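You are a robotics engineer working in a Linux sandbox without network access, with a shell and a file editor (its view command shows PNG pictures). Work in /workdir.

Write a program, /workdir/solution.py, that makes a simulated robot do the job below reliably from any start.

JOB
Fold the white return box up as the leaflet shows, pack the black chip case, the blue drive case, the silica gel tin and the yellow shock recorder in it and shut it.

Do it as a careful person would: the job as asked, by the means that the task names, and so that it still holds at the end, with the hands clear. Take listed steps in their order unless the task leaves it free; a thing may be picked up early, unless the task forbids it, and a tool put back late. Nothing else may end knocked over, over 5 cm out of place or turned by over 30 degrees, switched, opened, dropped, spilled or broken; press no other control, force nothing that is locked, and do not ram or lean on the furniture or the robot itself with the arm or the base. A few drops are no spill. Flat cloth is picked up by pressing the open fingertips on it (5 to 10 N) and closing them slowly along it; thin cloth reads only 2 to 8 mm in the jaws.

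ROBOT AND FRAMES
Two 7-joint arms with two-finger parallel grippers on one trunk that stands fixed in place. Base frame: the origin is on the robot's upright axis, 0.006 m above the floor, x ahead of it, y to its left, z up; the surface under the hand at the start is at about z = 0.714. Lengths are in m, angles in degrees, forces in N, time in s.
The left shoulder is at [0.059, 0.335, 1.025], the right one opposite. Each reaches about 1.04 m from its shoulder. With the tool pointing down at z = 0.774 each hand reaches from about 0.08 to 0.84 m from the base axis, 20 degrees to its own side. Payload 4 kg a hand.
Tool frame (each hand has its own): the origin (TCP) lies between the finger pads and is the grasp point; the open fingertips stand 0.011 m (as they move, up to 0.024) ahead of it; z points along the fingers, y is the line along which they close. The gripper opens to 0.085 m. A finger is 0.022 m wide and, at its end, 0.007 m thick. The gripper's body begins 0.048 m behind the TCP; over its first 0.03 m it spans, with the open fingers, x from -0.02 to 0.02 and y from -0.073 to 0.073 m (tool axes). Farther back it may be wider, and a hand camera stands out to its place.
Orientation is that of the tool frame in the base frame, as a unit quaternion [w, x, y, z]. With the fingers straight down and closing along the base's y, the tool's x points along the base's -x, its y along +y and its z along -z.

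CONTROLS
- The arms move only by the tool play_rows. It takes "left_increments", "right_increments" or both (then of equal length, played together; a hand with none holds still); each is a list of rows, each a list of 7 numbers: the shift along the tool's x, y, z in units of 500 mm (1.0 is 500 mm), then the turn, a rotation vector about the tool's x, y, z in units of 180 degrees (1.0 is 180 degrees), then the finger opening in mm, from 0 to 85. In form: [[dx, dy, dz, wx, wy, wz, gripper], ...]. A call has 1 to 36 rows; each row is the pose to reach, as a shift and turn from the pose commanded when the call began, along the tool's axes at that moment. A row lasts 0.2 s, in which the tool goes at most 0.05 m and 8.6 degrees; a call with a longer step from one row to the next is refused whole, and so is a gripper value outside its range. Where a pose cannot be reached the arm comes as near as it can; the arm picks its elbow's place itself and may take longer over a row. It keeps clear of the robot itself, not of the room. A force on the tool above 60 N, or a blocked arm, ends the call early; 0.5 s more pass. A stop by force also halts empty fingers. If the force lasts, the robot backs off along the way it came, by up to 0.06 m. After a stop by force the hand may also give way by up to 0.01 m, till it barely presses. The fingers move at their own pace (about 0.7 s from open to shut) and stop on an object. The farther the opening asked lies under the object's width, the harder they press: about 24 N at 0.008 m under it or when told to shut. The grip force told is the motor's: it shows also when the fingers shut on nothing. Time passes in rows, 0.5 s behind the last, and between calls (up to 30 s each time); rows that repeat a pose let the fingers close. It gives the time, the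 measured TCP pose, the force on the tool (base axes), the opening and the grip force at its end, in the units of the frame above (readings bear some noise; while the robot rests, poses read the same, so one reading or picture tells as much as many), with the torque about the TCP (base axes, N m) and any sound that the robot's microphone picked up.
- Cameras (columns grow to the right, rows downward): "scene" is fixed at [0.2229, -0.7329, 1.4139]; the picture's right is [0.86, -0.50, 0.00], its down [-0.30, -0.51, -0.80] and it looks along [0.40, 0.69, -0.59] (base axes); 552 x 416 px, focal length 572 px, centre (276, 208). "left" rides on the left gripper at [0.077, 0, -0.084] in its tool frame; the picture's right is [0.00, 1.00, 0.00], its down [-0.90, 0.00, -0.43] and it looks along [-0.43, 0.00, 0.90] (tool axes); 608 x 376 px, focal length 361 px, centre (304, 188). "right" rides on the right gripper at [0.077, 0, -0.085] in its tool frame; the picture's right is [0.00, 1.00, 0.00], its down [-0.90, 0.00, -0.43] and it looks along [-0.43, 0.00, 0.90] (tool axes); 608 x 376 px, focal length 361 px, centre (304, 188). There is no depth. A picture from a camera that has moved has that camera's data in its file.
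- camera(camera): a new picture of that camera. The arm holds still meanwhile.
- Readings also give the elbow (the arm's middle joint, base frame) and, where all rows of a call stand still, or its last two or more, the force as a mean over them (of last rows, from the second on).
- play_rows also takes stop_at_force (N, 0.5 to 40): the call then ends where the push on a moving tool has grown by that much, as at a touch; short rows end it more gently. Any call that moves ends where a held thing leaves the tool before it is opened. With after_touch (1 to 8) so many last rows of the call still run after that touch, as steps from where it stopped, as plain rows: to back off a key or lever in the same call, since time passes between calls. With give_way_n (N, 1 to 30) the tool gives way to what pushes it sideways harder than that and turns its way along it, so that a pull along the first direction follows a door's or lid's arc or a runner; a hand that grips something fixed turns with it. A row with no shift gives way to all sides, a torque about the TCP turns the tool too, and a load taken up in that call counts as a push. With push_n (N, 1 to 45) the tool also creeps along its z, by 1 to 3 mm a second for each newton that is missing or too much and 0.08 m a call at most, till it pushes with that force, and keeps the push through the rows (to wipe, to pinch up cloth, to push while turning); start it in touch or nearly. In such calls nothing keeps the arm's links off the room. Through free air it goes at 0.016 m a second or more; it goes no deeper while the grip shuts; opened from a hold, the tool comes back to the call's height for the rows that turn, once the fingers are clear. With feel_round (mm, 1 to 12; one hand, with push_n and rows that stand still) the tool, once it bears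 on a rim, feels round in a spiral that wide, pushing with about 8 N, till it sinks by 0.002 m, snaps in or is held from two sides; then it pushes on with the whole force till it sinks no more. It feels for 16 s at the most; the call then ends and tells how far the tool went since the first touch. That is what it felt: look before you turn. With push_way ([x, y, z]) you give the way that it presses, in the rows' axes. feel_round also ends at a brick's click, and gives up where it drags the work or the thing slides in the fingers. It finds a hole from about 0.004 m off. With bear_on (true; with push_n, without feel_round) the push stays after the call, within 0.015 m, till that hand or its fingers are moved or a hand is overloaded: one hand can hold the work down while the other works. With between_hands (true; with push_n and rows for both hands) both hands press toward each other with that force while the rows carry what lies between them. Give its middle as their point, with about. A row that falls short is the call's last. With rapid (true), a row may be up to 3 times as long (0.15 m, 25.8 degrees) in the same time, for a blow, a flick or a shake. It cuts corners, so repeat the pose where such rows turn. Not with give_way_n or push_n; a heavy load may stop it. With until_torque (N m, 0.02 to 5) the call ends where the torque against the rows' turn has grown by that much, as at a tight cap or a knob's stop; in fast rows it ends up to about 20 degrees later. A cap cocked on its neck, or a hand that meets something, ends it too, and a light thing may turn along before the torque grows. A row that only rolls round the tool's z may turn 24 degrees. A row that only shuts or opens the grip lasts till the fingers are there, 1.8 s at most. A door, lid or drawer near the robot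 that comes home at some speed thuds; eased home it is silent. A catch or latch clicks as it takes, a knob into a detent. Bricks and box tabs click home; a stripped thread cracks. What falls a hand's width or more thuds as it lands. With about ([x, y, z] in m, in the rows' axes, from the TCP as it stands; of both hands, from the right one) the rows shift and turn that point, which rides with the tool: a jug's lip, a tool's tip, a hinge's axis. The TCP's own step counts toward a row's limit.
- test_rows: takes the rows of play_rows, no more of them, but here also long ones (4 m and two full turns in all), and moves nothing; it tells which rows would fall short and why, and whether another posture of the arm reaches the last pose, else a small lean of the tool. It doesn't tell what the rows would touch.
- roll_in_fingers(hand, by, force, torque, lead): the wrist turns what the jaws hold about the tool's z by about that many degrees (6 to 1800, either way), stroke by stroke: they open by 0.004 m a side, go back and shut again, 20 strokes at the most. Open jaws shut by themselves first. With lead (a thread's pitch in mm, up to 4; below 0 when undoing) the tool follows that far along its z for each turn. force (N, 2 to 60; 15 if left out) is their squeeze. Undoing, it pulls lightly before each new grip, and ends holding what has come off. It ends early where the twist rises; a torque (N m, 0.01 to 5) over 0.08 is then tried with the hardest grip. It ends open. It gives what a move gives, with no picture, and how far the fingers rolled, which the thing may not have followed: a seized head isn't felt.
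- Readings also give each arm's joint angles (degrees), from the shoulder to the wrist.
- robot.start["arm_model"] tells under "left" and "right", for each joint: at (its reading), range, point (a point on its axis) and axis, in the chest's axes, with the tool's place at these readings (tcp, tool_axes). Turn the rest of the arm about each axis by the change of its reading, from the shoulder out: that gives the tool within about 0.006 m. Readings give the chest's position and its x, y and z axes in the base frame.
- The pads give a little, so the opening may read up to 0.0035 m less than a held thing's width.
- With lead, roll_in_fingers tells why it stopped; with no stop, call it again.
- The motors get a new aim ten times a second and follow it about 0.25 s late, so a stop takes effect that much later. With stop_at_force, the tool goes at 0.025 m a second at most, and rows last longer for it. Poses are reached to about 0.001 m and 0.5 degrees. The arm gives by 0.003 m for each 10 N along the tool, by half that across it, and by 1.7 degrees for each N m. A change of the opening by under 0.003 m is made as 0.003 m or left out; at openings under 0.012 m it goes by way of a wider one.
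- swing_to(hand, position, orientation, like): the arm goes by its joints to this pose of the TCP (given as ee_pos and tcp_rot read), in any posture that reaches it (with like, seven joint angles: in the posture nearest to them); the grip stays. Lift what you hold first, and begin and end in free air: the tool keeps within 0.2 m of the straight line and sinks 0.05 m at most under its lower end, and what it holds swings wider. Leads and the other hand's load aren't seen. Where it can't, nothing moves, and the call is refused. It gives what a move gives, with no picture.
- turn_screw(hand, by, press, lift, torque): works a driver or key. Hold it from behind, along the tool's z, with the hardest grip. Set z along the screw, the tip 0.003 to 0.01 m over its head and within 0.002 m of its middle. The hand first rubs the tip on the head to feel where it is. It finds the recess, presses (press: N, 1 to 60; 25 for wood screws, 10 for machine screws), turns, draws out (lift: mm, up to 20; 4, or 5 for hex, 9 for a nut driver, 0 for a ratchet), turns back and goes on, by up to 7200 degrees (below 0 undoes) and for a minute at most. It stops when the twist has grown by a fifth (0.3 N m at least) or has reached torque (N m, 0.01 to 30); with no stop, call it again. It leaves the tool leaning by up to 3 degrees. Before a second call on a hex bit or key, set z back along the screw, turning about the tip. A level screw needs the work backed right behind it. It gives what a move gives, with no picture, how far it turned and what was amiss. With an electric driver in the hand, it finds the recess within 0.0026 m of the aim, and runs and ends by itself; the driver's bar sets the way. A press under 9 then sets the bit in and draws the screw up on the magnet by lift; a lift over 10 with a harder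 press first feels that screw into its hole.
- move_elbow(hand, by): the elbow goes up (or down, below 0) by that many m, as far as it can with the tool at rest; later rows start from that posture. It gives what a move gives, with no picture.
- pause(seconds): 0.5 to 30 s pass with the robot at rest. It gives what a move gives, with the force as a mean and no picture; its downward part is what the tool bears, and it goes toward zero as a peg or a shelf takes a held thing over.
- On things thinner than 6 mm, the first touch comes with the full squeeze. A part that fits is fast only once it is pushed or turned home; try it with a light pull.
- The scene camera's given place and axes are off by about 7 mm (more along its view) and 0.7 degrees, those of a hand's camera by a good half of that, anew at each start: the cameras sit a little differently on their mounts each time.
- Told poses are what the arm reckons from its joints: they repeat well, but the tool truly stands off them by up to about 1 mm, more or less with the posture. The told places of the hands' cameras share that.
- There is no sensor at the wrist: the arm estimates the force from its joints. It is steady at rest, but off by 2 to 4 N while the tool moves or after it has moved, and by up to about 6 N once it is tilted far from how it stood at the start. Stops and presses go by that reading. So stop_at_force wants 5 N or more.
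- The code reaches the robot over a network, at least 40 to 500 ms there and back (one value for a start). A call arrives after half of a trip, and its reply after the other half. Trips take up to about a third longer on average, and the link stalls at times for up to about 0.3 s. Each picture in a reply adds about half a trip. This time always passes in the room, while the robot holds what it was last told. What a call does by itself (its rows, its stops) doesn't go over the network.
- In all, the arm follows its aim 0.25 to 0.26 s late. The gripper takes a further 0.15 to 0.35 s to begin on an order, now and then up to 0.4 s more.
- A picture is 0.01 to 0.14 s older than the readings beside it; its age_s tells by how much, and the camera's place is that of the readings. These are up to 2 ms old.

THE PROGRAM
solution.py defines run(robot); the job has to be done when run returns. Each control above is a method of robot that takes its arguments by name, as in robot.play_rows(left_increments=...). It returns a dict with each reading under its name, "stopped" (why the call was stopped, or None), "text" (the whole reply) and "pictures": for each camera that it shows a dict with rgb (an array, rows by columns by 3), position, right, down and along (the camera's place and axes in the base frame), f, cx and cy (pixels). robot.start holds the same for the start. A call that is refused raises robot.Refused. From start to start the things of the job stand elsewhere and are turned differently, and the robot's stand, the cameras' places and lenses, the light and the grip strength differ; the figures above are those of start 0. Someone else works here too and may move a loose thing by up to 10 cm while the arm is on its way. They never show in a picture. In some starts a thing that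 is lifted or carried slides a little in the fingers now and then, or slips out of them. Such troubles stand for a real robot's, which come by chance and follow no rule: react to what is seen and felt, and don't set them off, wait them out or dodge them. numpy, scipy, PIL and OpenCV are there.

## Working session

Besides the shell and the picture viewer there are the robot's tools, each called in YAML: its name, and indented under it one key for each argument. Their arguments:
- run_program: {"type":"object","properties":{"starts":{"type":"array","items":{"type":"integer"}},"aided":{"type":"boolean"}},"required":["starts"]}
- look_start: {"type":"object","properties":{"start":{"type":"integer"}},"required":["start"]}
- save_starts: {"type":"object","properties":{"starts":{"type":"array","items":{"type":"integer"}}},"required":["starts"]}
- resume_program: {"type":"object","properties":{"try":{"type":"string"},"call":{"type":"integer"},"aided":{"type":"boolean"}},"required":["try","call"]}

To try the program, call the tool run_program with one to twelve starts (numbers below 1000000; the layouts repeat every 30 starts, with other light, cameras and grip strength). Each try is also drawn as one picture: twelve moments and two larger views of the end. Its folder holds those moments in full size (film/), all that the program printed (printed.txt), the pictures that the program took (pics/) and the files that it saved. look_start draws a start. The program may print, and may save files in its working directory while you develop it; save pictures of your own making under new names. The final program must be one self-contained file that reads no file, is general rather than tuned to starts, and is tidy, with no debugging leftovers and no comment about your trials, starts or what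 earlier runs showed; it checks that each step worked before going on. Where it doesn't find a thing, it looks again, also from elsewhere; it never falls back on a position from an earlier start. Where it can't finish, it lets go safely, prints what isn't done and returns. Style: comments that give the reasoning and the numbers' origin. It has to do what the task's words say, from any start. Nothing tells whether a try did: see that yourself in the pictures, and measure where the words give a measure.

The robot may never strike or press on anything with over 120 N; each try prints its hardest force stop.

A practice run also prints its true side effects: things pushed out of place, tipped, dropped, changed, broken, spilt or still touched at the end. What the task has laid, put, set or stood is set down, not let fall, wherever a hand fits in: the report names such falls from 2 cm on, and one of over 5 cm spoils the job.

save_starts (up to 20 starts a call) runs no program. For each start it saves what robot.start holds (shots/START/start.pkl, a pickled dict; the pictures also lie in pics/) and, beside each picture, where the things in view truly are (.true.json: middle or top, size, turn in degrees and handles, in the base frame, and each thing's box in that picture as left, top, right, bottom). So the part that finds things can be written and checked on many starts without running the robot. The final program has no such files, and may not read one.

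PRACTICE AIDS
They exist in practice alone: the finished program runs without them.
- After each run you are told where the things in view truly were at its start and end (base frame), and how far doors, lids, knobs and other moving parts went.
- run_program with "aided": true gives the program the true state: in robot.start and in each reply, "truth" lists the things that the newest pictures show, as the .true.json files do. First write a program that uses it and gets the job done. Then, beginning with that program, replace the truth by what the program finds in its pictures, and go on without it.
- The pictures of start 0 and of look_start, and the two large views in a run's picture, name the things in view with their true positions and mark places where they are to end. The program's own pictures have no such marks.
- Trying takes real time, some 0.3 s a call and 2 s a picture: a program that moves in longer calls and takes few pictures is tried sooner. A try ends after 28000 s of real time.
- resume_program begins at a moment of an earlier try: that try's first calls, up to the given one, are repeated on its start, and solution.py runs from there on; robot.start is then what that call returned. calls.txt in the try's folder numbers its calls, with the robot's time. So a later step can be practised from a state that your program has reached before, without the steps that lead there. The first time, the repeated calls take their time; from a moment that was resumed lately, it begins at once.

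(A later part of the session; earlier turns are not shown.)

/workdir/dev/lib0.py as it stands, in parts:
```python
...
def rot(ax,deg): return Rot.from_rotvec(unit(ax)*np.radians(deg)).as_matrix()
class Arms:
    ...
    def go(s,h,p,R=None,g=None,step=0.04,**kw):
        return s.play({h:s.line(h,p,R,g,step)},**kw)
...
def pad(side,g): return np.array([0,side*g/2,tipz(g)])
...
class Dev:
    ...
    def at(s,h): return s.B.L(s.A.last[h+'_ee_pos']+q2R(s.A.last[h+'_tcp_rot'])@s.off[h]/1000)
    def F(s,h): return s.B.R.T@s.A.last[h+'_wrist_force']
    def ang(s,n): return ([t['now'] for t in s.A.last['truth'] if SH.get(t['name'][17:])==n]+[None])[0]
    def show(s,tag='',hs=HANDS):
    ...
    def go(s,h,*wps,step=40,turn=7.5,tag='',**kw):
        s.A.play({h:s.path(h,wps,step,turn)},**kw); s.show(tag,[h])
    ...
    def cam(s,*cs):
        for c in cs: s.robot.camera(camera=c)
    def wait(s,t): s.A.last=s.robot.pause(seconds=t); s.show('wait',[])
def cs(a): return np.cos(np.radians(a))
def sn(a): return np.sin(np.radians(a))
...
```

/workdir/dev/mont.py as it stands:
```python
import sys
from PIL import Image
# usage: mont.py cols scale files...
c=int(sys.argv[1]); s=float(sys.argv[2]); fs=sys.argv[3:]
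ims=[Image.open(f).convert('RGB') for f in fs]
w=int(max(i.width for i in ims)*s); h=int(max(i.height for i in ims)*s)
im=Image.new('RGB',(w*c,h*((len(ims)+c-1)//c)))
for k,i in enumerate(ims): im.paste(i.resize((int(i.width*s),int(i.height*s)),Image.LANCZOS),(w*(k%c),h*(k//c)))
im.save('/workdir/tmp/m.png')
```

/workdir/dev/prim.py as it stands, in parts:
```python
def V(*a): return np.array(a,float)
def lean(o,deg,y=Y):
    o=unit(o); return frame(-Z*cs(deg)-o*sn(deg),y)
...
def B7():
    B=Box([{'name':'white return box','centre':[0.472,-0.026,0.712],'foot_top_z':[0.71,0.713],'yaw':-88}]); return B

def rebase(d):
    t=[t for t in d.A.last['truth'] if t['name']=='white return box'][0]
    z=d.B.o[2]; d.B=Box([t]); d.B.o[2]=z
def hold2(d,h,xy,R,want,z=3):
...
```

```bash
cd /workdir; cat runs/024_start7/log.txt
```

```text
4s  l:[0.7 24.8 18.4] F[-1 2 0] g0 box[0 0 2]0/0  
5s hold l:[0.5 25.1 6.8] F[-6 5 26] g0  
6s hold l:[0.5 25.0 6.7] F[-3 6 28] g0  
9s  r:[-0.7 -158.2 9.3] F[0 1 0] g30  
11s scoop r:[-0.1 -151.3 1.3] F[-2 -12 3] g32  
13s lift r:[-0.2 -139.8 32.4] F[-1 -12 1] g32 RS=38  
15s rest r:[-0.5 -160.7 2.1] F[1 1 2] g30 RS=9  
18s  r:[0.0 -107.3 43.2] F[1 -5 -1] g31 RS=84  
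20s  r:[1.2 -68.7 25.5] F[-3 -10 20] g32 RS=144 RBE=-19 RFE=-19  
30s wait box[-0 -1 2]0/0 RS=155 RBE=-60 RFE=-60  
33s done r:[-0.1 -133.3 66.3] F[1 1 -2] g30 RS=92 RBE=-32 RFE=-32  
35s  r:[-0.3 -200.1 149.4] F[0 1 0] g30  
38s  l:[0.6 199.0 150.5] F[0 -0 -0] g0 box[0 2 2]0/0  
43s  r:[-0.1 -25.1 18.5] F[0 1 -1] g0  
44s hold r:[0.2 -24.9 6.5] F[-5 -3 24] g0  
45s hold r:[0.3 -24.8 6.5] F[-2 -3 27] g0  
50s  l:[0.1 157.4 9.5] F[-0 0 -0] g30 box[0 0 2]0/0  
52s scoop l:[0.1 151.4 1.5] F[1 11 4] g32  
54s lift l:[0.2 140.6 31.6] F[-1 12 5] g32 LS=37  
56s rest l:[0.7 160.7 2.1] F[2 1 1] g30 LS=8  
58s  l:[0.3 107.1 42.8] F[1 4 1] g30 LS=84  
61s  l:[0.1 66.9 25.9] F[-5 10 22] g32 LS=146 LBE=-21 LFE=-21  
71s wait LS=157 LBE=-66 LFE=-66  
73s done l:[0.3 132.8 66.0] F[3 -2 -1] g30 LS=93 LBE=-36 LFE=-36  
75s  l:[-114.1 148.5 13.9] F[1 1 1] g0  
78s ear l:[-127.2 76.2 14.4] F[1 2 0] g0 box[0 1 2]0/0 LFE=47  
80s ear l:[-61.7 62.2 14.4] F[1 -0 1] g0 LFE=137 LS=89  
82s wait  
84s ear l:[-127.4 75.8 64.1] F[3 -0 -0] g0 LFE=76  
87s  l:[115.5 148.6 13.9] F[2 -1 2] g0  
89s ear l:[127.8 76.2 14.6] F[3 -0 0] g0 LBE=47 LS=91  
91s ear l:[61.8 61.8 15.2] F[3 -2 -2] g0 LBE=137 LS=88  
94s wait  
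96s ear l:[127.3 76.2 64.4] F[1 -1 -1] g0 LBE=76  
98s  l:[-0.2 200.3 150.6] F[1 1 0] g0  
100s  r:[-0.5 -200.4 150.6] F[1 2 -1] g0 box[-1 0 2]0/0  
104s  l:[45.9 24.5 18.3] F[3 -1 -1] g0  
106s hold l:[45.8 24.5 6.7] F[-3 5 19] g0 box[0 0 2]0/0  
106s hold l:[45.8 24.5 6.7] F[3 -1 25] g0  
107s hold l:[45.9 24.5 6.8] F[5 -2 29] g0  
111s  r:[114.5 -148.9 14.5] F[0 0 1] g0  
114s ear r:[127.5 -76.4 14.1] F[1 -1 -0] g0 box[-1 0 2]0/0 RBE=46  
116s ear r:[62.0 -61.8 14.1] F[3 1 -1] g0 RBE=138 RS=89  
118s wait RS=87  
121s ear r:[126.5 -76.3 63.6] F[1 0 -1] g0 RBE=76  
123s  r:[-114.9 -149.1 13.6] F[-1 -0 1] g0  
126s ear r:[-128.3 -76.0 13.7] F[-1 -3 -0] g0 RFE=46 RS=92  
128s ear r:[-61.6 -62.8 13.9] F[-1 2 -0] g0 RFE=140 RS=88  
130s wait  
132s ear r:[-127.9 -76.1 64.1] F[0 0 -1] g0 box[-1 1 2]0/0 RFE=78  
137s  r:[-198.4 -0.1 9.2] F[1 1 0] g30  
138s scoop r:[-192.4 -0.1 1.1] F[-14 -0 6] g32  
140s lift r:[-179.4 -1.1 34.1] F[-15 -1 5] g32 box[0 1 2]0/0 IW=22 WT=18  
142s rest r:[-201.4 0.0 1.7] F[1 -0 1] g30 IW=5 WT=2  
145s  r:[-146.4 -0.1 43.4] F[-5 -1 -0] g30 IW=25 WT=40 FW=14  
148s  r:[-128.4 -0.1 41.1] F[-5 0 1] g31 IW=23 WT=77 FW=10  
150s done r:[-193.0 -0.4 52.1] F[1 0 -1] g30 IW=10 WT=37 FW=1  
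```

```bash
cd /workdir; cat > dev/e7.py <<'E'
def main(robot):
    d=Dev(robot,B7()); rebase(d)
    h='right'
    o=-X
    u=lambda a:o*cs(a)+Z*sn(a)
    y=-55
    Q=lambda a,f,r: V(-86.5,y,1.5)+54.5*u(a)+r*u(a+f)
    T=lambda a,f: Q(a,f,52)-18*u(max(a+f,90))
    lead=pad(0,0)+[0,-7,0]
    d.go(h,([-205,y,75],lean(-Y,12,-X),0,pad(0,0)),[-205,y,75],[-205,y,75],[-205,y,75],([-195,y,15],None,0,lead))
    d.go(h,*[T(0,f) for f in np.arange(40,87,8)],Q(10,85,38))
    if d.ang('WT')<30: return
    d.go(h,*[Q(a,88,40) for a in np.arange(15,71,6)])
    d.go(h,Q(75,88,42),Q(80,88,42))
    d.go(h,Q(85,88,42),Q(88,90,42))
    d.go(h,Q(88,96,44),Q(88,102,44))
    d.go(h,Q(88,108,44),Q(88,114,44))
    if d.F(h)[2]>20: return
    d.go(h,Q(88,120,45),Q(88,126,45))
    d.cam('right','left')
    p=d.at('left')
    d.go('left',[p[0],p[1],10],step=5)
    d.go('left',[p[0],p[1],120],[0,180,120])
    d.go('left',*[([0,180,120],rot(Z,a)@D) for a in (90,180,270)])
    g=70; c=V(-60,55,75)
    d.go('left',(c,lean(Y,12,X),g,pad(0,g)))
    d.show()
    d.cam('left','scene')
E
cat runs/024_start7/state.txt dev/lib0.py dev/prim.py dev/e7.py > solution.py
```

```text
(no output)
```

resume_program:
  try: "024_start7"
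  call: 61
  aided: true

```text
start 7: the program ran to its end; ended at 174 s after 16 calls; force stops 0; side effects: none; picture: runs/025_start7/film.png
truly, at the start (base frame, m): white return box middle [0.472, -0.026, 0.712], turned -88.0 degrees; black chip case middle [0.285, -0.227, 0.719], turned 82.0 degrees; white return box inside top [0.474, -0.026, 0.713], turned -88.0 degrees; blue drive case middle [0.394, -0.236, 0.719], turned -150.0 degrees; silica gel tin middle [0.53, -0.228, 0.719], turned -90.0 degrees; yellow shock recorder middle [0.636, -0.23, 0.719], turned 154.0 degrees; folded blue t-shirt middle [0.446, -0.462, 0.74], turned -92.0 degrees; folded blue t-shirt middle [0.464, -0.458, 0.719], turned -95.0 degrees; white return box front wall middle [0.36, -0.03, 0.712], turned to -0.0 degrees (shut 90.0, open 0.0); white return box wall top middle [0.331, -0.031, 0.712], turned to -0.0 degrees (shut 90.0, open 0.0); white return box inner wall middle [0.302, -0.032, 0.712], turned to -0.0 degrees (shut 90.0, open 0.0); white return box left front ear middle [0.355, 0.097, 0.712], turned to -0.0 degrees (shut 90.0, open 0.0); white return box left side middle [0.467, 0.101, 0.712], turned to 0.0 degrees (shut 90.0, open 0.0); white return box right front ear middle [0.364, -0.157, 0.712], turned to -0.0 degrees (shut 90.0, open 0.0); return box leaflet middle [0.807, -0.439, 0.843], turned -96.0 degrees; white return box right side middle [0.476, -0.153, 0.712], turned to 0.0 degrees (shut 90.0, open 0.0)
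truly, at the end (base frame, m): white return box middle [0.472, -0.023, 0.712], turned -88.0 degrees; black chip case middle [0.285, -0.227, 0.719], turned 82.0 degrees; white return box inside top [0.473, -0.023, 0.713], turned -88.0 degrees; blue drive case middle [0.394, -0.236, 0.719], turned -150.0 degrees; silica gel tin middle [0.53, -0.228, 0.719], turned -90.0 degrees; yellow shock recorder middle [0.636, -0.23, 0.719], turned 154.0 degrees; white return box right front ear middle [0.385, -0.101, 0.739], turned to 77.7 degrees (shut 90.0, open 0.0); white return box left front ear middle [0.379, 0.048, 0.739], turned to 76.3 degrees (shut 90.0, open 0.0); white return box right side middle [0.476, -0.126, 0.738], turned to 87.1 degrees (shut 90.0, open 0.0); white return box front wall middle [0.36, -0.027, 0.713], turned to 3.1 degrees (shut 90.0, open 0.0); white return box left side middle [0.468, 0.08, 0.738], turned to 86.9 degrees (shut 90.0, open 0.0); white return box wall top middle [0.332, -0.029, 0.717], turned to 39.6 degrees (shut 90.0, open 0.0); white return box inner wall middle [0.314, -0.029, 0.739], turned to 8.9 degrees (shut 90.0, open 0.0); white return box right back ear middle [0.565, -0.094, 0.739], turned to 76.2 degrees (shut 90.0, open 0.0); white return box left back ear middle [0.559, 0.056, 0.739], turned to 75.9 degrees (shut 90.0, open 0.0); white return box back wall middle [0.584, -0.018, 0.712], turned to -0.0 degrees (shut 90.0, open 0.0)
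truly, parts that move: white return box front wall turns from 90 (shut) to 0 (open) degrees: -0 at the start, -0 to 15.1 on the way, 3.1 at the end; white return box wall top turns from 90 (shut) to 0 (open) degrees: -0 at the start, -0 to 76.7 on the way, 39.6 at the end; white return box inner wall turns from 90 (shut) to 0 (open) degrees: -0 at the start, -0 to 25.2 on the way, 8.9 at the end; white return box left front ear turns from 90 (shut) to 0 (open) degrees: -0 at the start, -65.8 to 137.4 on the way, 76.3 at the end; white return box left side turns from 90 (shut) to 0 (open) degrees: 0 at the start, 0 to 156.9 on the way, 86.9 at the end; white return box right front ear turns from 90 (shut) to 0 (open) degrees: -0 at the start, -59.9 to 140 on the way, 77.7 at the end; white return box right side turns from 90 (shut) to 0 (open) degrees: 0 at the start, 0 to 155.1 on the way, 87.1 at the end; white return box back wall turns from 90 (shut) to 0 (open) degrees: -0 at the start, -0 to -0 on the way, -0 at the end
```

```bash
cd /workdir; cat runs/025_start7/log.txt; python dev/mont.py 2 1 runs/025_start7/pics/*.png
```

```text
resume 149.8 149.8
152s  r:[-195.6 -54.9 14.3] F[-1 0 0] g0 box[0 0 2]0/0 LBE=76 IW=10 LS=87 WT=37 RFE=78 RBE=76 LFE=76 RS=87  
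154s  r:[-137.9 -55.4 47.8] F[-4 -0 -2] g0 IW=17 WT=66 FW=15  
157s  r:[-69.6 -55.3 68.2] F[-0 1 -1] g0 FW=3 IW=9 WT=40  
158s  r:[-55.5 -55.2 63.8] F[-1 -0 -1] g0  
159s  r:[-46.8 -55.1 57.0] F[-0 -1 -0] g0  
160s  r:[-46.0 -55.5 48.5] F[0 1 1] g0  
161s  r:[-47.9 -54.7 39.2] F[2 0 1] g0  
162s  r:[-51.6 -54.7 30.6] F[0 1 -0] g0  
164s  l:[47.4 24.2 10.6] F[3 1 -0] g0  
166s  l:[0.6 180.4 120.6] F[1 0 -1] g0  
172s  l:[0.4 179.6 120.5] F[1 1 1] g0  
174s  l:[-59.6 54.6 75.5] F[-1 0 -1] g70  
174s  l:[-59.6 54.6 75.5] F[-1 0 -1] g70 r:[-51.1 -55.0 30.5] F[1 1 -0] g0  
```

```bash
cd /workdir; python - <<'E'
s=open('dev/e7.py').read()
s=s.replace("Q(10,85,38))","Q(5,95,36),Q(8,108,36))").replace("Q(a,88,40) for a in np.arange(15,71,6)","Q(a,110,38) for a in np.arange(15,64,6)").replace("d.go(h,Q(75,88,42),Q(80,88,42))","d.go(h,Q(70,105,40),Q(78,100,40))").replace("d.go(h,Q(85,88,42),Q(88,90,42))","d.go(h,Q(84,96,42),Q(88,94,42))\n    if d.ang('FW')<50: return").replace("Q(88,96,44),Q(88,102,44)","Q(88,98,44),Q(88,102,44)")
open('dev/e7.py','w').write(s)
E
cat runs/024_start7/state.txt dev/lib0.py dev/prim.py dev/e7.py > solution.py
```

```text
(no output)
```

resume_program:
  try: "024_start7"
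  call: 61
  aided: true

```text
start 7: the program ran to its end; ended at 159 s after 5 calls; force stops 0; side effects: rb box is still touched; picture: runs/026_start7/film.png
truly, at the start (base frame, m): white return box middle [0.472, -0.026, 0.712], turned -88.0 degrees; black chip case middle [0.285, -0.227, 0.719], turned 82.0 degrees; white return box inside top [0.474, -0.026, 0.713], turned -88.0 degrees; blue drive case middle [0.394, -0.236, 0.719], turned -150.0 degrees; silica gel tin middle [0.53, -0.228, 0.719], turned -90.0 degrees; yellow shock recorder middle [0.636, -0.23, 0.719], turned 154.0 degrees; folded blue t-shirt middle [0.446, -0.462, 0.74], turned -92.0 degrees; folded blue t-shirt middle [0.464, -0.458, 0.719], turned -95.0 degrees; white return box front wall middle [0.36, -0.03, 0.712], turned to -0.0 degrees (shut 90.0, open 0.0); white return box wall top middle [0.331, -0.031, 0.712], turned to -0.0 degrees (shut 90.0, open 0.0); white return box inner wall middle [0.302, -0.032, 0.712], turned to -0.0 degrees (shut 90.0, open 0.0); white return box left front ear middle [0.355, 0.097, 0.712], turned to -0.0 degrees (shut 90.0, open 0.0); white return box left side middle [0.467, 0.101, 0.712], turned to 0.0 degrees (shut 90.0, open 0.0); white return box right front ear middle [0.364, -0.157, 0.712], turned to -0.0 degrees (shut 90.0, open 0.0); return box leaflet middle [0.807, -0.439, 0.843], turned -96.0 degrees; white return box right side middle [0.476, -0.153, 0.712], turned to 0.0 degrees (shut 90.0, open 0.0)
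truly, at the end (base frame, m): white return box middle [0.472, -0.023, 0.712], turned -88.0 degrees; black chip case middle [0.285, -0.227, 0.719], turned 82.0 degrees; white return box inside top [0.474, -0.023, 0.713], turned -88.0 degrees; blue drive case middle [0.394, -0.236, 0.719], turned -150.0 degrees; silica gel tin middle [0.53, -0.228, 0.719], turned -90.0 degrees; yellow shock recorder middle [0.636, -0.23, 0.719], turned 154.0 degrees; white return box left back ear middle [0.559, 0.056, 0.739], turned to 75.9 degrees (shut 90.0, open 0.0); white return box right front ear middle [0.386, -0.101, 0.739], turned to 77.7 degrees (shut 90.0, open 0.0); white return box back wall middle [0.585, -0.019, 0.712], turned to 0.0 degrees (shut 90.0, open 0.0); white return box left side middle [0.468, 0.08, 0.738], turned to 86.9 degrees (shut 90.0, open 0.0); white return box right side middle [0.477, -0.126, 0.738], turned to 87.1 degrees (shut 90.0, open 0.0); white return box front wall middle [0.36, -0.028, 0.712], turned to 0.4 degrees (shut 90.0, open 0.0); white return box right back ear middle [0.565, -0.095, 0.739], turned to 76.2 degrees (shut 90.0, open 0.0); white return box inner wall middle [0.318, -0.03, 0.739], turned to 9.1 degrees (shut 90.0, open 0.0); white return box wall top middle [0.333, -0.029, 0.715], turned to 49.3 degrees (shut 90.0, open 0.0); white return box left front ear middle [0.379, 0.047, 0.739], turned to 76.3 degrees (shut 90.0, open 0.0)
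truly, parts that move: white return box front wall turns from 90 (shut) to 0 (open) degrees: -0 at the start, -0 to 13.3 on the way, 0.4 at the end; white return box wall top turns from 90 (shut) to 0 (open) degrees: -0 at the start, -0 to 84.8 on the way, 49.3 at the end; white return box inner wall turns from 90 (shut) to 0 (open) degrees: -0 at the start, -0 to 19.6 on the way, 9.1 at the end; white return box left front ear turns from 90 (shut) to 0 (open) degrees: -0 at the start, -0 to 76.3 on the way, 76.3 at the end; white return box left side turns from 90 (shut) to 0 (open) degrees: 0 at the start, 0 to 86.9 on the way, 86.9 at the end; white return box right front ear turns from 90 (shut) to 0 (open) degrees: -0 at the start, -0 to 77.7 on the way, 77.7 at the end; white return box right side turns from 90 (shut) to 0 (open) degrees: 0 at the start, 0 to 87.1 on the way, 87.1 at the end; white return box left back ear turns from 90 (shut) to 0 (open) degrees: 75.9 at the start, 75.9 to 75.9 on the way, 75.9 at the end
```

```bash
cd /workdir; cat runs/026_start7/log.txt; python dev/mont.py 2 1 runs/026_start7/pics/*.png
```

```text
resume 149.8 149.8
152s  r:[-195.6 -55.5 14.5] F[-0 0 -0] g0 box[0 0 2]0/0 LBE=76 IW=10 LS=87 WT=37 RFE=78 RBE=76 LFE=76 RS=87  
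154s  r:[-126.3 -55.3 41.2] F[-6 1 0] g0 IW=20 WT=85 FW=13  
157s  r:[-73.6 -55.2 54.8] F[-1 1 -1] g0 FW=0 IW=9 WT=49  
158s  r:[-57.8 -55.4 56.6] F[-2 1 -1] g0  
159s  r:[-47.1 -55.3 54.1] F[-2 -1 -1] g0  Traceback (most recent call last):
  File "/workdir/dev/mont.py", line 5, in <module>
    ims=[Image.open(f).convert('RGB') for f in fs]
         ~~~~~~~~~~^^^
    fp = builtins.open(filename, "rb")
FileNotFoundError: [Errno 2] No such file or directory: 'runs/026_start7/pics/*.png'
```

View /workdir/tmp/m.png

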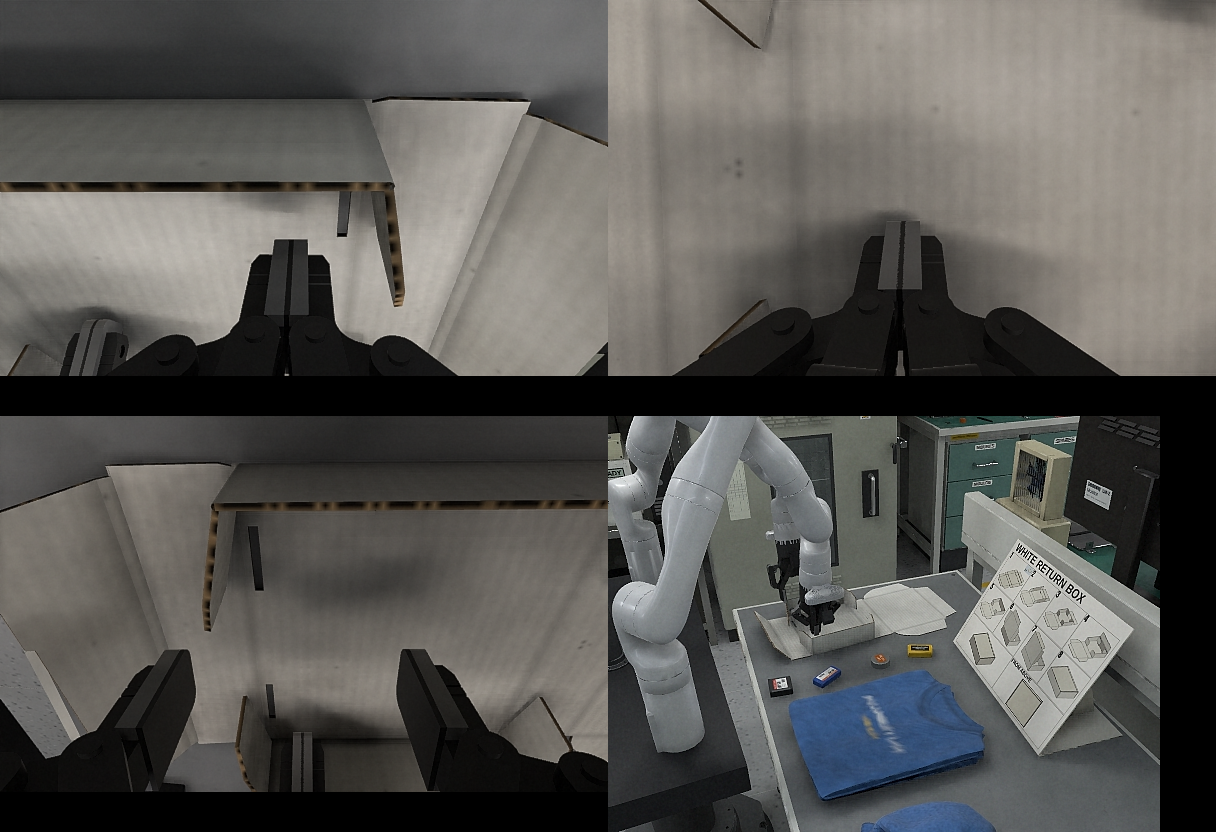

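```bash
cd /workdir; sed -n 56,62p runs/024_start7/calls.txt; cat > dev/e7.py <<'E'
def main(robot):
    d=Dev(robot,B7()); rebase(d)
    h='right'
    o=-X
    u=lambda a:o*cs(a)+Z*sn(a)
    y=0
    Q=lambda a,f,r: V(-86.5,y,1.5)+54.5*u(a)+r*u(a+f)
    T=lambda a,f: Q(a,f,52)-13*u(max(a+f,90))+5*X*(a+f<90)
    d.go(h,T(0,14)*[1,1,0],*[T(0,f) for f in np.arange(20,51,6)],step=8)
    d.go(h,*[T(a,np.interp(a,[40,90],[50,36])) for a in np.arange(6,91,6)])
    d.wait(8)
    d.go(h,*[T(a,f) for a,f in zip(np.linspace(85,40,7),np.linspace(35,20,7))])
    p=d.at(h); d.go(h,[p[0]-5,0,115])
    y=-55
    lead=pad(0,0)+[0,-7,0]
    d.go(h,([-165,y,115],lean(-Y,12,-X),0,pad(0,0)),[-165,y,115],[-165,y,115],[-165,y,115],(Q(40,20,34),None,0,lead))
    d.go(h,*[Q(a,f,36) for a,f in zip(np.linspace(45,88,8),np.linspace(22,45,8))])
    if d.ang('FW')<70: return
    d.go(h,*[Q(88,f,39) for f in np.arange(53,78,8)])
    d.go(h,Q(88,85,42),Q(88,93,42))
    d.go(h,Q(88,98,44),Q(88,104,44))
    d.go(h,Q(88,110,44),Q(88,116,44))
    if d.F(h)[2]>20 or d.ang('FW')<70: return
    d.go(h,Q(88,121,45),Q(88,126,45))
    d.cam('right','left')
    p=d.at('left')
    d.go('left',[p[0],p[1],10],step=5)
    d.go('left',[p[0],p[1],120],[0,180,120])
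    d.go('left',*[([0,180,120],rot(Z,a)@D) for a in (90,180,270)])
    g=70; c=V(-60,55,75)
    d.go('left',(c,lean(Y,12,X),g,pad(0,g)))
    d.show()
    d.cam('left','scene')
E
cat runs/024_start7/state.txt dev/lib0.py dev/prim.py dev/e7.py > solution.py
```

```text
56 138.5 s play_rows
57 140.5 s play_rows
58 142.5 s play_rows
59 145.3 s play_rows
60 147.5 s play_rows
61 149.8 s play_rows
62 149.9 s camera
```

resume_program:
  try: "024_start7"
  call: 58
  aided: true

```text
start 7: the program ran to its end; ended at 169 s after 11 calls; force stops 0; side effects: rb box is still touched; rb box inner is still touched; picture: runs/027_start7/film.png
truly, at the start (base frame, m): white return box middle [0.472, -0.026, 0.712], turned -88.0 degrees; black chip case middle [0.285, -0.227, 0.719], turned 82.0 degrees; white return box inside top [0.474, -0.026, 0.713], turned -88.0 degrees; blue drive case middle [0.394, -0.236, 0.719], turned -150.0 degrees; silica gel tin middle [0.53, -0.228, 0.719], turned -90.0 degrees; yellow shock recorder middle [0.636, -0.23, 0.719], turned 154.0 degrees; folded blue t-shirt middle [0.446, -0.462, 0.74], turned -92.0 degrees; folded blue t-shirt middle [0.464, -0.458, 0.719], turned -95.0 degrees; white return box front wall middle [0.36, -0.03, 0.712], turned to -0.0 degrees (shut 90.0, open 0.0); white return box wall top middle [0.331, -0.031, 0.712], turned to -0.0 degrees (shut 90.0, open 0.0); white return box inner wall middle [0.302, -0.032, 0.712], turned to -0.0 degrees (shut 90.0, open 0.0); white return box left front ear middle [0.355, 0.097, 0.712], turned to -0.0 degrees (shut 90.0, open 0.0); white return box left side middle [0.467, 0.101, 0.712], turned to 0.0 degrees (shut 90.0, open 0.0);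 white return box right front ear middle [0.364, -0.157, 0.712], turned to -0.0 degrees (shut 90.0, open 0.0); return box leaflet middle [0.807, -0.439, 0.843], turned -96.0 degrees; white return box right side middle [0.476, -0.153, 0.712], turned to 0.0 degrees (shut 90.0, open 0.0)
truly, at the end (base frame, m): white return box middle [0.472, -0.023, 0.712], turned -88.0 degrees; black chip case middle [0.285, -0.227, 0.719], turned 82.0 degrees; white return box inside top [0.474, -0.023, 0.713], turned -88.0 degrees; blue drive case middle [0.394, -0.236, 0.719], turned -150.0 degrees; silica gel tin middle [0.53, -0.228, 0.719], turned -90.0 degrees; yellow shock recorder middle [0.636, -0.23, 0.719], turned 154.0 degrees; white return box right front ear middle [0.401, -0.103, 0.741], turned to 106.4 degrees (shut 90.0, open 0.0); white return box left back ear middle [0.559, 0.058, 0.741], turned to 75.9 degrees (shut 90.0, open 0.0); white return box inner wall middle [0.418, -0.025, 0.765], turned to 47.2 degrees (shut 90.0, open 0.0); white return box wall top middle [0.39, -0.027, 0.765], turned to 46.8 degrees (shut 90.0, open 0.0); white return box back wall middle [0.585, -0.018, 0.712], turned to 0.0 degrees (shut 90.0, open 0.0); white return box left side middle [0.468, 0.081, 0.737], turned to 83.1 degrees (shut 90.0, open 0.0); white return box front wall middle [0.387, -0.027, 0.738], turned to 92.1 degrees (shut 90.0, open 0.0); white return box right side middle [0.477, -0.128, 0.737], turned to 83.2 degrees (shut 90.0, open 0.0); white return box right back ear middle [0.566, -0.096, 0.74], turned to 76.2 degrees (shut 90.0, open 0.0); white return box left front ear middle [0.394, 0.05, 0.741], turned to 105.0 degrees (shut 90.0, open 0.0)
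truly, parts that move: white return box front wall turns from 90 (shut) to 0 (open) degrees: -0 at the start, -0 to 92.4 on the way, 92.1 at the end; white return box wall top turns from 90 (shut) to 0 (open) degrees: -0 at the start, -0 to 54 on the way, 46.8 at the end; white return box inner wall turns from 90 (shut) to 0 (open) degrees: -0 at the start, -0 to 47.2 on the way, 47.2 at the end; white return box left front ear turns from 90 (shut) to 0 (open) degrees: -0 at the start, -65.8 to 137.4 on the way, 105 at the end; white return box left side turns from 90 (shut) to 0 (open) degrees: 0 at the start, 0 to 156.9 on the way, 83.1 at the end; white return box right front ear turns from 90 (shut) to 0 (open) degrees: -0 at the start, -59.9 to 140 on the way, 106.4 at the end; white return box right side turns from 90 (shut) to 0 (open) degrees: 0 at the start, 0 to 155.1 on the way, 83.2 at the end; white return box back wall turns from 90 (shut) to 0 (open) degrees: -0 at the start, -0 to -0 on the way, 0 at the end
```

```bash
cd /workdir; cat runs/027_start7/log.txt; python dev/mont.py 2 1 runs/027_start7/pics/*.png
```

```text
resume 142.5 142.5
145s  r:[-173.9 -0.6 28.8] F[-8 -0 1] g31 box[0 0 2]0/0 IW=24 WT=20 LBE=76 FW=4 LS=87 LFE=76 RFE=78 RBE=76 RS=87  
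148s  r:[-65.7 -0.3 87.0] F[-4 0 1] g30 IW=17 WT=16 LS=82 FW=91 LFE=92 RFE=92 RS=83  
157s wait  
159s  r:[-149.8 -0.2 68.7] F[1 -1 -0] g30 IW=10 WT=7 FW=51 LFE=81 RFE=82  
160s  r:[-155.8 -0.0 115.3] F[1 0 -1] g30  
162s  r:[-145.6 -55.9 65.0] F[-0 1 0] g0 FW=53  
164s  r:[-66.2 -55.6 81.6] F[-5 -0 1] g0 IW=19 RFE=96 WT=19 FW=91 LFE=96  
166s  r:[-51.5 -55.4 67.0] F[-2 -0 5] g0 RFE=108 IW=22 WT=48 LFE=107  
167s  r:[-49.5 -55.4 61.0] F[-9 -2 15] g0 IW=29 WT=54  
168s  r:[-48.8 -54.9 58.7] F[-12 -3 29] g0 IW=41 WT=49  
169s  r:[-48.8 -54.9 57.6] F[-11 -4 44] g0 RFE=106 IW=47 WT=47 LFE=105  Traceback (most recent call last):
  File "/workdir/dev/mont.py", line 5, in <module>
    ims=[Image.open(f).convert('RGB') for f in fs]
         ~~~~~~~~~~^^^
    fp = builtins.open(filename, "rb")
FileNotFoundError: [Errno 2] No such file or directory: 'runs/027_start7/pics/*.png'
```

```bash
cd /workdir; python - <<'E'
s=open('dev/e7.py').read()
s=s.replace("""    y=-55
""","""    for sy in (1,-1):
        d.go(h,([-75,sy*135,115],lean(-Y,0,-X),0,pad(0,0)),[-75,sy*135,35])
        d.go(h,[-75,sy*108,35],step=5,tag='push'); d.wait(3)
        d.go(h,[-75,sy*135,35],step=8); d.go(h,[-75,sy*135,115])
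    y=-55
""")
open('dev/e7.py','w').write(s)
E
cat runs/024_start7/state.txt dev/lib0.py dev/prim.py dev/e7.py > solution.py
```

```text
(no output)
```

resume_program:
  try: "024_start7"
  call: 58
  aided: true

```text
start 7: the program ran to its end; ended at 161 s after 6 calls; force stops 0; side effects: rb box is still touched; picture: runs/028_start7/film.png
truly, at the start (base frame, m): white return box middle [0.472, -0.026, 0.712], turned -88.0 degrees; black chip case middle [0.285, -0.227, 0.719], turned 82.0 degrees; white return box inside top [0.474, -0.026, 0.713], turned -88.0 degrees; blue drive case middle [0.394, -0.236, 0.719], turned -150.0 degrees; silica gel tin middle [0.53, -0.228, 0.719], turned -90.0 degrees; yellow shock recorder middle [0.636, -0.23, 0.719], turned 154.0 degrees; folded blue t-shirt middle [0.446, -0.462, 0.74], turned -92.0 degrees; folded blue t-shirt middle [0.464, -0.458, 0.719], turned -95.0 degrees; white return box front wall middle [0.36, -0.03, 0.712], turned to -0.0 degrees (shut 90.0, open 0.0); white return box wall top middle [0.331, -0.031, 0.712], turned to -0.0 degrees (shut 90.0, open 0.0); white return box inner wall middle [0.302, -0.032, 0.712], turned to -0.0 degrees (shut 90.0, open 0.0); white return box left front ear middle [0.355, 0.097, 0.712], turned to -0.0 degrees (shut 90.0, open 0.0); white return box left side middle [0.467, 0.101, 0.712], turned to 0.0 degrees (shut 90.0, open 0.0); white return box right front ear middle [0.364, -0.157, 0.712], turned to -0.0 degrees (shut 90.0, open 0.0); return box leaflet middle [0.807, -0.439, 0.843], turned -96.0 degrees; white return box right side middle [0.476, -0.153, 0.712], turned to 0.0 degrees (shut 90.0, open 0.0)
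truly, at the end (base frame, m): white return box middle [0.472, -0.023, 0.712], turned -88.0 degrees; black chip case middle [0.285, -0.227, 0.719], turned 82.0 degrees; white return box inside top [0.474, -0.023, 0.713], turned -88.0 degrees; blue drive case middle [0.394, -0.236, 0.719], turned -150.0 degrees; silica gel tin middle [0.53, -0.228, 0.719], turned -90.0 degrees; yellow shock recorder middle [0.636, -0.23, 0.719], turned 154.0 degrees; white return box left back ear middle [0.559, 0.058, 0.741], turned to 75.9 degrees (shut 90.0, open 0.0); white return box back wall middle [0.585, -0.019, 0.712], turned to 0.0 degrees (shut 90.0, open 0.0); white return box left side middle [0.468, 0.082, 0.737], turned to 82.3 degrees (shut 90.0, open 0.0); white return box left front ear middle [0.382, 0.049, 0.741], turned to 81.1 degrees (shut 90.0, open 0.0); white return box right back ear middle [0.565, -0.097, 0.741], turned to 76.2 degrees (shut 90.0, open 0.0); white return box right side middle [0.477, -0.128, 0.737], turned to 82.9 degrees (shut 90.0, open 0.0); white return box inner wall middle [0.341, -0.029, 0.78], turned to 9.5 degrees (shut 90.0, open 0.0); white return box front wall middle [0.37, -0.027, 0.732], turned to 50.9 degrees (shut 90.0, open 0.0); white return box wall top middle [0.352, -0.028, 0.754], turned to 7.3 degrees (shut 90.0, open 0.0); white return box right front ear middle [0.388, -0.103, 0.741], turned to 81.6 degrees (shut 90.0, open 0.0)
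truly, parts that move: white return box front wall turns from 90 (shut) to 0 (open) degrees: -0 at the start, -0 to 90.7 on the way, 50.9 at the end; white return box wall top turns from 90 (shut) to 0 (open) degrees: -0 at the start, -0 to 19.6 on the way, 7.3 at the end; white return box inner wall turns from 90 (shut) to 0 (open) degrees: -0 at the start, -0 to 24.4 on the way, 9.5 at the end; white return box left front ear turns from 90 (shut) to 0 (open) degrees: -0 at the start, -0 to 91.7 on the way, 81.1 at the end; white return box left side turns from 90 (shut) to 0 (open) degrees: 0 at the start, 0 to 86.9 on the way, 82.3 at the end; white return box right front ear turns from 90 (shut) to 0 (open) degrees: -0 at the start, -0 to 91.7 on the way, 81.6 at the end; white return box right side turns from 90 (shut) to 0 (open) degrees: 0 at the start, 0 to 87.1 on the way, 82.9 at the end; white return box left back ear turns from 90 (shut) to 0 (open) degrees: 75.9 at the start, 75.9 to 75.9 on the way, 75.9 at the end
```

```bash
cd /workdir; cat runs/028_start7/log.txt; python dev/mont.py 2 1 runs/028_start7/pics/*.png
```

```text
resume 142.5 142.5
145s  r:[-173.6 -0.4 28.9] F[-8 -1 1] g31 box[0 0 2]0/0 IW=24 WT=20 LBE=76 FW=4 LS=87 LFE=76 RFE=78 RBE=76 RS=87  
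148s  r:[-65.7 -0.0 87.3] F[-4 -0 2] g30 IW=17 WT=16 LS=82 FW=91 LFE=92 RFE=92 RS=83  
157s wait  
159s  r:[-149.7 -0.7 68.4] F[1 -1 -1] g30 IW=10 WT=7 FW=51 LFE=81 RFE=82  
160s  r:[-154.7 0.1 114.6] F[1 -0 -1] g30  
OUT OF REACH ['right hand out of reach, approached as far as the arm can: row 4 (row 4: the arm would meet the other arm; short by 0.012 m and 1.0 degrees)']Traceback (most recent call last):
  File "/workdir/dev/mont.py", line 5, in <module>
    ims=[Image.open(f).convert('RGB') for f in fs]
         ~~~~~~~~~~^^^
    fp = builtins.open(filename, "rb")
FileNotFoundError: [Errno 2] No such file or directory: 'runs/028_start7/pics/*.png'
```

```bash
cd /workdir; python - <<'E'
s=open('dev/e7.py').read()
s=s.replace("for sy in (1,-1):","for sy in (-1,):")
s=s.replace("""    y=-55
""","""    d.go(h,([-89,63,115],lean(-Y,20,-X),0,pad(0,0)+[11,0,0])); d.go(h,[-89,63,60])
    d.go(h,[-89,62,55],[-88,56,47],step=3,tag='ear down'); d.wait(3); d.go(h,[-88,56,70]); d.go(h,[-88,56,115])
    y=-55
""")
open('dev/e7.py','w').write(s)
E
cat runs/024_start7/state.txt dev/lib0.py dev/prim.py dev/e7.py > solution.py
```

```text
(no output)
```

resume_program:
  try: "024_start7"
  call: 58
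  aided: true

```text
start 7: the program ran to its end; ended at 202 s after 31 calls; force stops 0; side effects: rb box inner is still touched; picture: runs/029_start7/film.png
truly, at the start (base frame, m): white return box middle [0.472, -0.026, 0.712], turned -88.0 degrees; black chip case middle [0.285, -0.227, 0.719], turned 82.0 degrees; white return box inside top [0.474, -0.026, 0.713], turned -88.0 degrees; blue drive case middle [0.394, -0.236, 0.719], turned -150.0 degrees; silica gel tin middle [0.53, -0.228, 0.719], turned -90.0 degrees; yellow shock recorder middle [0.636, -0.23, 0.719], turned 154.0 degrees; folded blue t-shirt middle [0.446, -0.462, 0.74], turned -92.0 degrees; folded blue t-shirt middle [0.464, -0.458, 0.719], turned -95.0 degrees; white return box front wall middle [0.36, -0.03, 0.712], turned to -0.0 degrees (shut 90.0, open 0.0); white return box wall top middle [0.331, -0.031, 0.712], turned to -0.0 degrees (shut 90.0, open 0.0); white return box inner wall middle [0.302, -0.032, 0.712], turned to -0.0 degrees (shut 90.0, open 0.0); white return box left front ear middle [0.355, 0.097, 0.712], turned to -0.0 degrees (shut 90.0, open 0.0); white return box left side middle [0.467, 0.101, 0.712], turned to 0.0 degrees (shut 90.0, open 0.0); white return box right front ear middle [0.364, -0.157, 0.712], turned to -0.0 degrees (shut 90.0, open 0.0); return box leaflet middle [0.807, -0.439, 0.843], turned -96.0 degrees; white return box right side middle [0.476, -0.153, 0.712], turned to 0.0 degrees (shut 90.0, open 0.0)
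truly, at the end (base frame, m): white return box middle [0.47, -0.022, 0.712], turned -88.0 degrees; black chip case middle [0.285, -0.227, 0.719], turned 82.0 degrees; white return box inside top [0.472, -0.022, 0.713], turned -88.0 degrees; blue drive case middle [0.394, -0.236, 0.719], turned -150.0 degrees; silica gel tin middle [0.53, -0.228, 0.719], turned -90.0 degrees; yellow shock recorder middle [0.636, -0.23, 0.719], turned 154.0 degrees; white return box right front ear middle [0.389, -0.097, 0.737], turned to 89.5 degrees (shut 90.0, open 0.0); white return box inner wall middle [0.407, -0.024, 0.744], turned to 40.4 degrees (shut 90.0, open 0.0); white return box wall top middle [0.386, -0.025, 0.763], turned to 96.8 degrees (shut 90.0, open 0.0); white return box left front ear middle [0.384, 0.047, 0.737], turned to 89.5 degrees (shut 90.0, open 0.0); white return box right side middle [0.474, -0.124, 0.738], turned to 90.0 degrees (shut 90.0, open 0.0); white return box front wall middle [0.383, -0.025, 0.738], turned to 88.2 degrees (shut 90.0, open 0.0); white return box left side middle [0.467, 0.079, 0.738], turned to 90.0 degrees (shut 90.0, open 0.0); white return box right back ear middle [0.563, -0.093, 0.737], turned to 76.1 degrees (shut 90.0, open 0.0); white return box left back ear middle [0.558, 0.054, 0.737], turned to 75.9 degrees (shut 90.0, open 0.0); white return box back wall middle [0.583, -0.019, 0.712], turned to -0.0 degrees (shut 90.0, open 0.0)
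truly, parts that move: white return box front wall turns from 90 (shut) to 0 (open) degrees: -0 at the start, -0 to 90.7 on the way, 88.2 at the end; white return box wall top turns from 90 (shut) to 0 (open) degrees: -0 at the start, -0 to 96.8 on the way, 96.8 at the end; white return box inner wall turns from 90 (shut) to 0 (open) degrees: -0 at the start, -0 to 44.4 on the way, 40.4 at the end; white return box left front ear turns from 90 (shut) to 0 (open) degrees: -0 at the start, -0 to 95.8 on the way, 89.5 at the end; white return box left side turns from 90 (shut) to 0 (open) degrees: 0 at the start, 0 to 90 on the way, 90 at the end; white return box right front ear turns from 90 (shut) to 0 (open) degrees: -0 at the start, -0 to 91.6 on the way, 89.5 at the end; white return box right side turns from 90 (shut) to 0 (open) degrees: 0 at the start, 0 to 92 on the way, 90 at the end; white return box left back ear turns from 90 (shut) to 0 (open) degrees: 75.9 at the start, 75.9 to 75.9 on the way, 75.9 at the end
```

```bash
cd /workdir; cat runs/029_start7/log.txt; python dev/mont.py 2 1 runs/029_start7/pics/*.png
```

```text
resume 142.5 142.5
145s  r:[-173.9 -0.6 28.8] F[-8 -0 1] g31 box[0 0 2]0/0 IW=24 WT=20 LBE=76 FW=4 LS=87 LFE=76 RFE=78 RBE=76 RS=87  
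148s  r:[-65.7 -0.3 87.0] F[-4 0 1] g30 IW=17 WT=16 LS=82 FW=91 LFE=92 RFE=92 RS=83  
157s wait  
159s  r:[-149.9 0.0 68.6] F[1 -1 -1] g30 IW=10 WT=7 FW=51 LFE=81 RFE=82  
160s  r:[-155.5 0.5 115.5] F[1 -0 -1] g30  
162s  r:[-75.4 -135.6 34.1] F[-0 1 0] g0  
163s push r:[-75.7 -113.0 35.0] F[-1 -9 1] g0 RFE=89 RS=92  
167s wait box[0 1 2]0/0  
168s  r:[-75.4 -135.3 34.7] F[0 2 -1] g0  
169s  r:[-76.0 -135.5 114.6] F[1 1 -2] g0  
171s  r:[-89.6 63.5 114.7] F[1 -0 -1] g0  
172s  r:[-89.6 62.4 59.8] F[1 2 0] g0  
174s ear down r:[-87.4 56.2 49.2] F[2 0 4] g0 FW=45 LS=86  
178s wait LFE=83  
178s  r:[-88.7 55.6 69.9] F[1 2 -0] g0  
179s  r:[-88.9 55.7 115.7] F[1 1 -2] g0  
182s  r:[-147.7 -54.4 67.9] F[-5 2 6] g0 IW=40 WT=26 FW=17 LFE=76  
184s  r:[-64.1 -55.7 83.0] F[-2 -1 2] g0 IW=32 WT=19 LS=82 FW=86 RS=90 LFE=89  
186s  r:[-50.5 -55.0 67.9] F[-2 0 6] g0 IW=44 WT=32 FW=90 LFE=93  
186s  r:[-47.6 -55.1 56.3] F[-3 -1 7] g0 WT=52 LFE=96  
187s  r:[-45.4 -54.4 49.7] F[-0 1 6] g0 WT=65 LS=86  
188s  r:[-47.8 -54.2 40.1] F[2 0 6] g0 IW=43 WT=84 LS=89 LFE=93  
189s  r:[-48.7 -54.5 33.1] F[3 2 6] g0 WT=97 FW=88 LFE=90  
191s  l:[47.0 25.0 10.5] F[2 0 -2] g0  
194s  l:[0.5 180.3 120.3] F[0 1 1] g0 box[-1 1 2]0/0 IW=41  
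200s  l:[0.5 180.2 120.0] F[1 -1 -2] g0 box[-2 1 2]0/0  
201s  l:[-58.7 55.1 74.7] F[1 -2 0] g70  
201s  l:[-58.7 55.1 74.7] F[1 -2 0] g70 r:[-49.2 -54.4 32.7] F[3 2 6] g0  
```

```bash
cd /workdir; tail -3 runs/029_start7/calls.txt; cat > dev/e8.py <<'E'
def main(robot):
    d=Dev(robot,B7()); rebase(d)
    h='left'
    d.go(h,[-60,55,10],step=10)
    for g,z in [(52,10),(40,8),(28,8),(20,8),(14,8),(8,8)]:
        c=V(-88.5+max(g,10)/2,55,z)
        d.go(h,(c,None,g,pad(0,g)),c,c,step=3)
        if g==28:
            p=d.at('right'); d.go('right',p+[0,0,80],[-40,-180,130])
    d.wait(2)
    d.cam('left')
    d.go(h,(c,None,40,pad(0,g)),c,c,c)
    d.go(h,c+100*Z)
    d.wait(3)
    d.cam('left','scene')
    hold2(d,'left',(230,25),lean(Y,20,X),[0,4,30]); rebase(d)
    h='right'
    H=V(235,-96.7,1.5); o=-Y; w=43.8; inter=10
    u=lambda a:o*cs(a)+Z*sn(a)
    P=lambda a,r: H+r*u(a)
    T=lambda a: P(a,w)-8*u(max(a,90))-o*np.interp(a,[60,90],[5,0])
    d.go(h,(P(0,w+5)+88*Z,lean(o,0,-X),0,pad(0,0)+[-11,0,0]),P(0,w+5)+8*Z)
    d.cam('right')
    d.go(h,P(0,w+5)-1.5*Z,P(0,w-inter)-1.5*Z,step=4,tag='scoop')
    d.go(h,*[P(a,w-inter) for a in np.linspace(6,24,4)],tag='lift')
    d.go(h,*[P(a,w-inter) for a in np.linspace(30,48,4)],tag='lift')
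    d.wait(2)
    d.go(h,P(30,w-3),P(20,w+3),P(15,w+8),P(0,w+8),step=10,tag='rest')
    if d.ang('RW')<5: return
    d.go(h,T(14),*[T(a) for a in np.arange(22,91,8)],step=8)
    d.go(h,*[T(a) for a in np.linspace(98,163,8)])
    d.wait(10)
    d.go(h,*[T(a) for a in np.linspace(163,65,7)],P(65,w+20),tag='done')
    d.cam('right','scene')
E
cat runs/029_start7/state.txt dev/lib0.py dev/prim.py dev/e8.py > solution.py
```

```text
87 201.3 s play_rows
88 201.3 s camera
89 201.5 s camera
```

resume_program:
  try: "029_start7"
  call: 87
  aided: true

```text
start 7: the program ran to its end; ended at 242 s after 26 calls; force stops 0; side effects: rb box lid is still touched; picture: runs/030_start7/film.png
truly, at the start (base frame, m): white return box middle [0.472, -0.026, 0.712], turned -88.0 degrees; black chip case middle [0.285, -0.227, 0.719], turned 82.0 degrees; white return box inside top [0.474, -0.026, 0.713], turned -88.0 degrees; blue drive case middle [0.394, -0.236, 0.719], turned -150.0 degrees; silica gel tin middle [0.53, -0.228, 0.719], turned -90.0 degrees; yellow shock recorder middle [0.636, -0.23, 0.719], turned 154.0 degrees; folded blue t-shirt middle [0.446, -0.462, 0.74], turned -92.0 degrees; folded blue t-shirt middle [0.464, -0.458, 0.719], turned -95.0 degrees; white return box front wall middle [0.36, -0.03, 0.712], turned to -0.0 degrees (shut 90.0, open 0.0); white return box wall top middle [0.331, -0.031, 0.712], turned to -0.0 degrees (shut 90.0, open 0.0); white return box inner wall middle [0.302, -0.032, 0.712], turned to -0.0 degrees (shut 90.0, open 0.0); white return box left front ear middle [0.355, 0.097, 0.712], turned to -0.0 degrees (shut 90.0, open 0.0); white return box left side middle [0.467, 0.101, 0.712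], turned to 0.0 degrees (shut 90.0, open 0.0); white return box right front ear middle [0.364, -0.157, 0.712], turned to -0.0 degrees (shut 90.0, open 0.0); return box leaflet middle [0.807, -0.439, 0.843], turned -96.0 degrees; white return box right side middle [0.476, -0.153, 0.712], turned to 0.0 degrees (shut 90.0, open 0.0)
truly, at the end (base frame, m): white return box middle [0.47, -0.023, 0.712], turned -88.0 degrees; black chip case middle [0.285, -0.227, 0.719], turned 82.0 degrees; white return box inside top [0.472, -0.023, 0.713], turned -88.0 degrees; blue drive case middle [0.394, -0.236, 0.719], turned -150.0 degrees; silica gel tin middle [0.53, -0.228, 0.719], turned -90.0 degrees; yellow shock recorder middle [0.636, -0.23, 0.719], turned 154.0 degrees; white return box lid middle [0.689, -0.014, 0.712], turned to 0.0 degrees (shut 90.0, open 0.0); white return box right lid wing middle [0.697, -0.13, 0.712], turned to 0.3 degrees (shut 90.0, open 0.0); white return box left lid wing middle [0.688, 0.103, 0.712], turned to 0.1 degrees (shut 90.0, open 0.0); white return box lid flap middle [0.792, -0.01, 0.712], turned to 0.0 degrees (shut 90.0, open 0.0); white return box back wall middle [0.582, -0.018, 0.712], turned to -0.0 degrees (shut 90.0, open 0.0); white return box left back ear middle [0.557, 0.055, 0.737], turned to 75.7 degrees (shut 90.0, open 0.0); white return box right back ear middle [0.563, -0.093, 0.737], turned to 76.0 degrees (shut 90.0, open 0.0); white return box left side middle [0.466, 0.079, 0.738], turned to 90.0 degrees (shut 90.0, open 0.0); white return box right side middle [0.474, -0.124, 0.738], turned to 90.0 degrees (shut 90.0, open 0.0); return box leaflet middle [0.807, -0.439, 0.843], turned -96.0 degrees
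truly, parts that move: white return box front wall turns from 90 (shut) to 0 (open) degrees: -0 at the start, -0 to 90.7 on the way, 89.8 at the end; white return box wall top turns from 90 (shut) to 0 (open) degrees: -0 at the start, -0 to 97.2 on the way, 69.8 at the end; white return box inner wall turns from 90 (shut) to 0 (open) degrees: -0 at the start, -0 to 108.2 on the way, 108.2 at the end; white return box left front ear turns from 90 (shut) to 0 (open) degrees: -0 at the start, -0 to 95.8 on the way, 89.6 at the end; white return box left side turns from 90 (shut) to 0 (open) degrees: 0 at the start, 0 to 90.1 on the way, 90 at the end; white return box right front ear turns from 90 (shut) to 0 (open) degrees: -0 at the start, -0 to 91.6 on the way, 89.6 at the end; white return box right side turns from 90 (shut) to 0 (open) degrees: 0 at the start, 0 to 92 on the way, 90 at the end; white return box left back ear turns from 90 (shut) to 0 (open) degrees: 75.9 at the start, 75.7 to 75.9 on the way, 75.7 at the end
```

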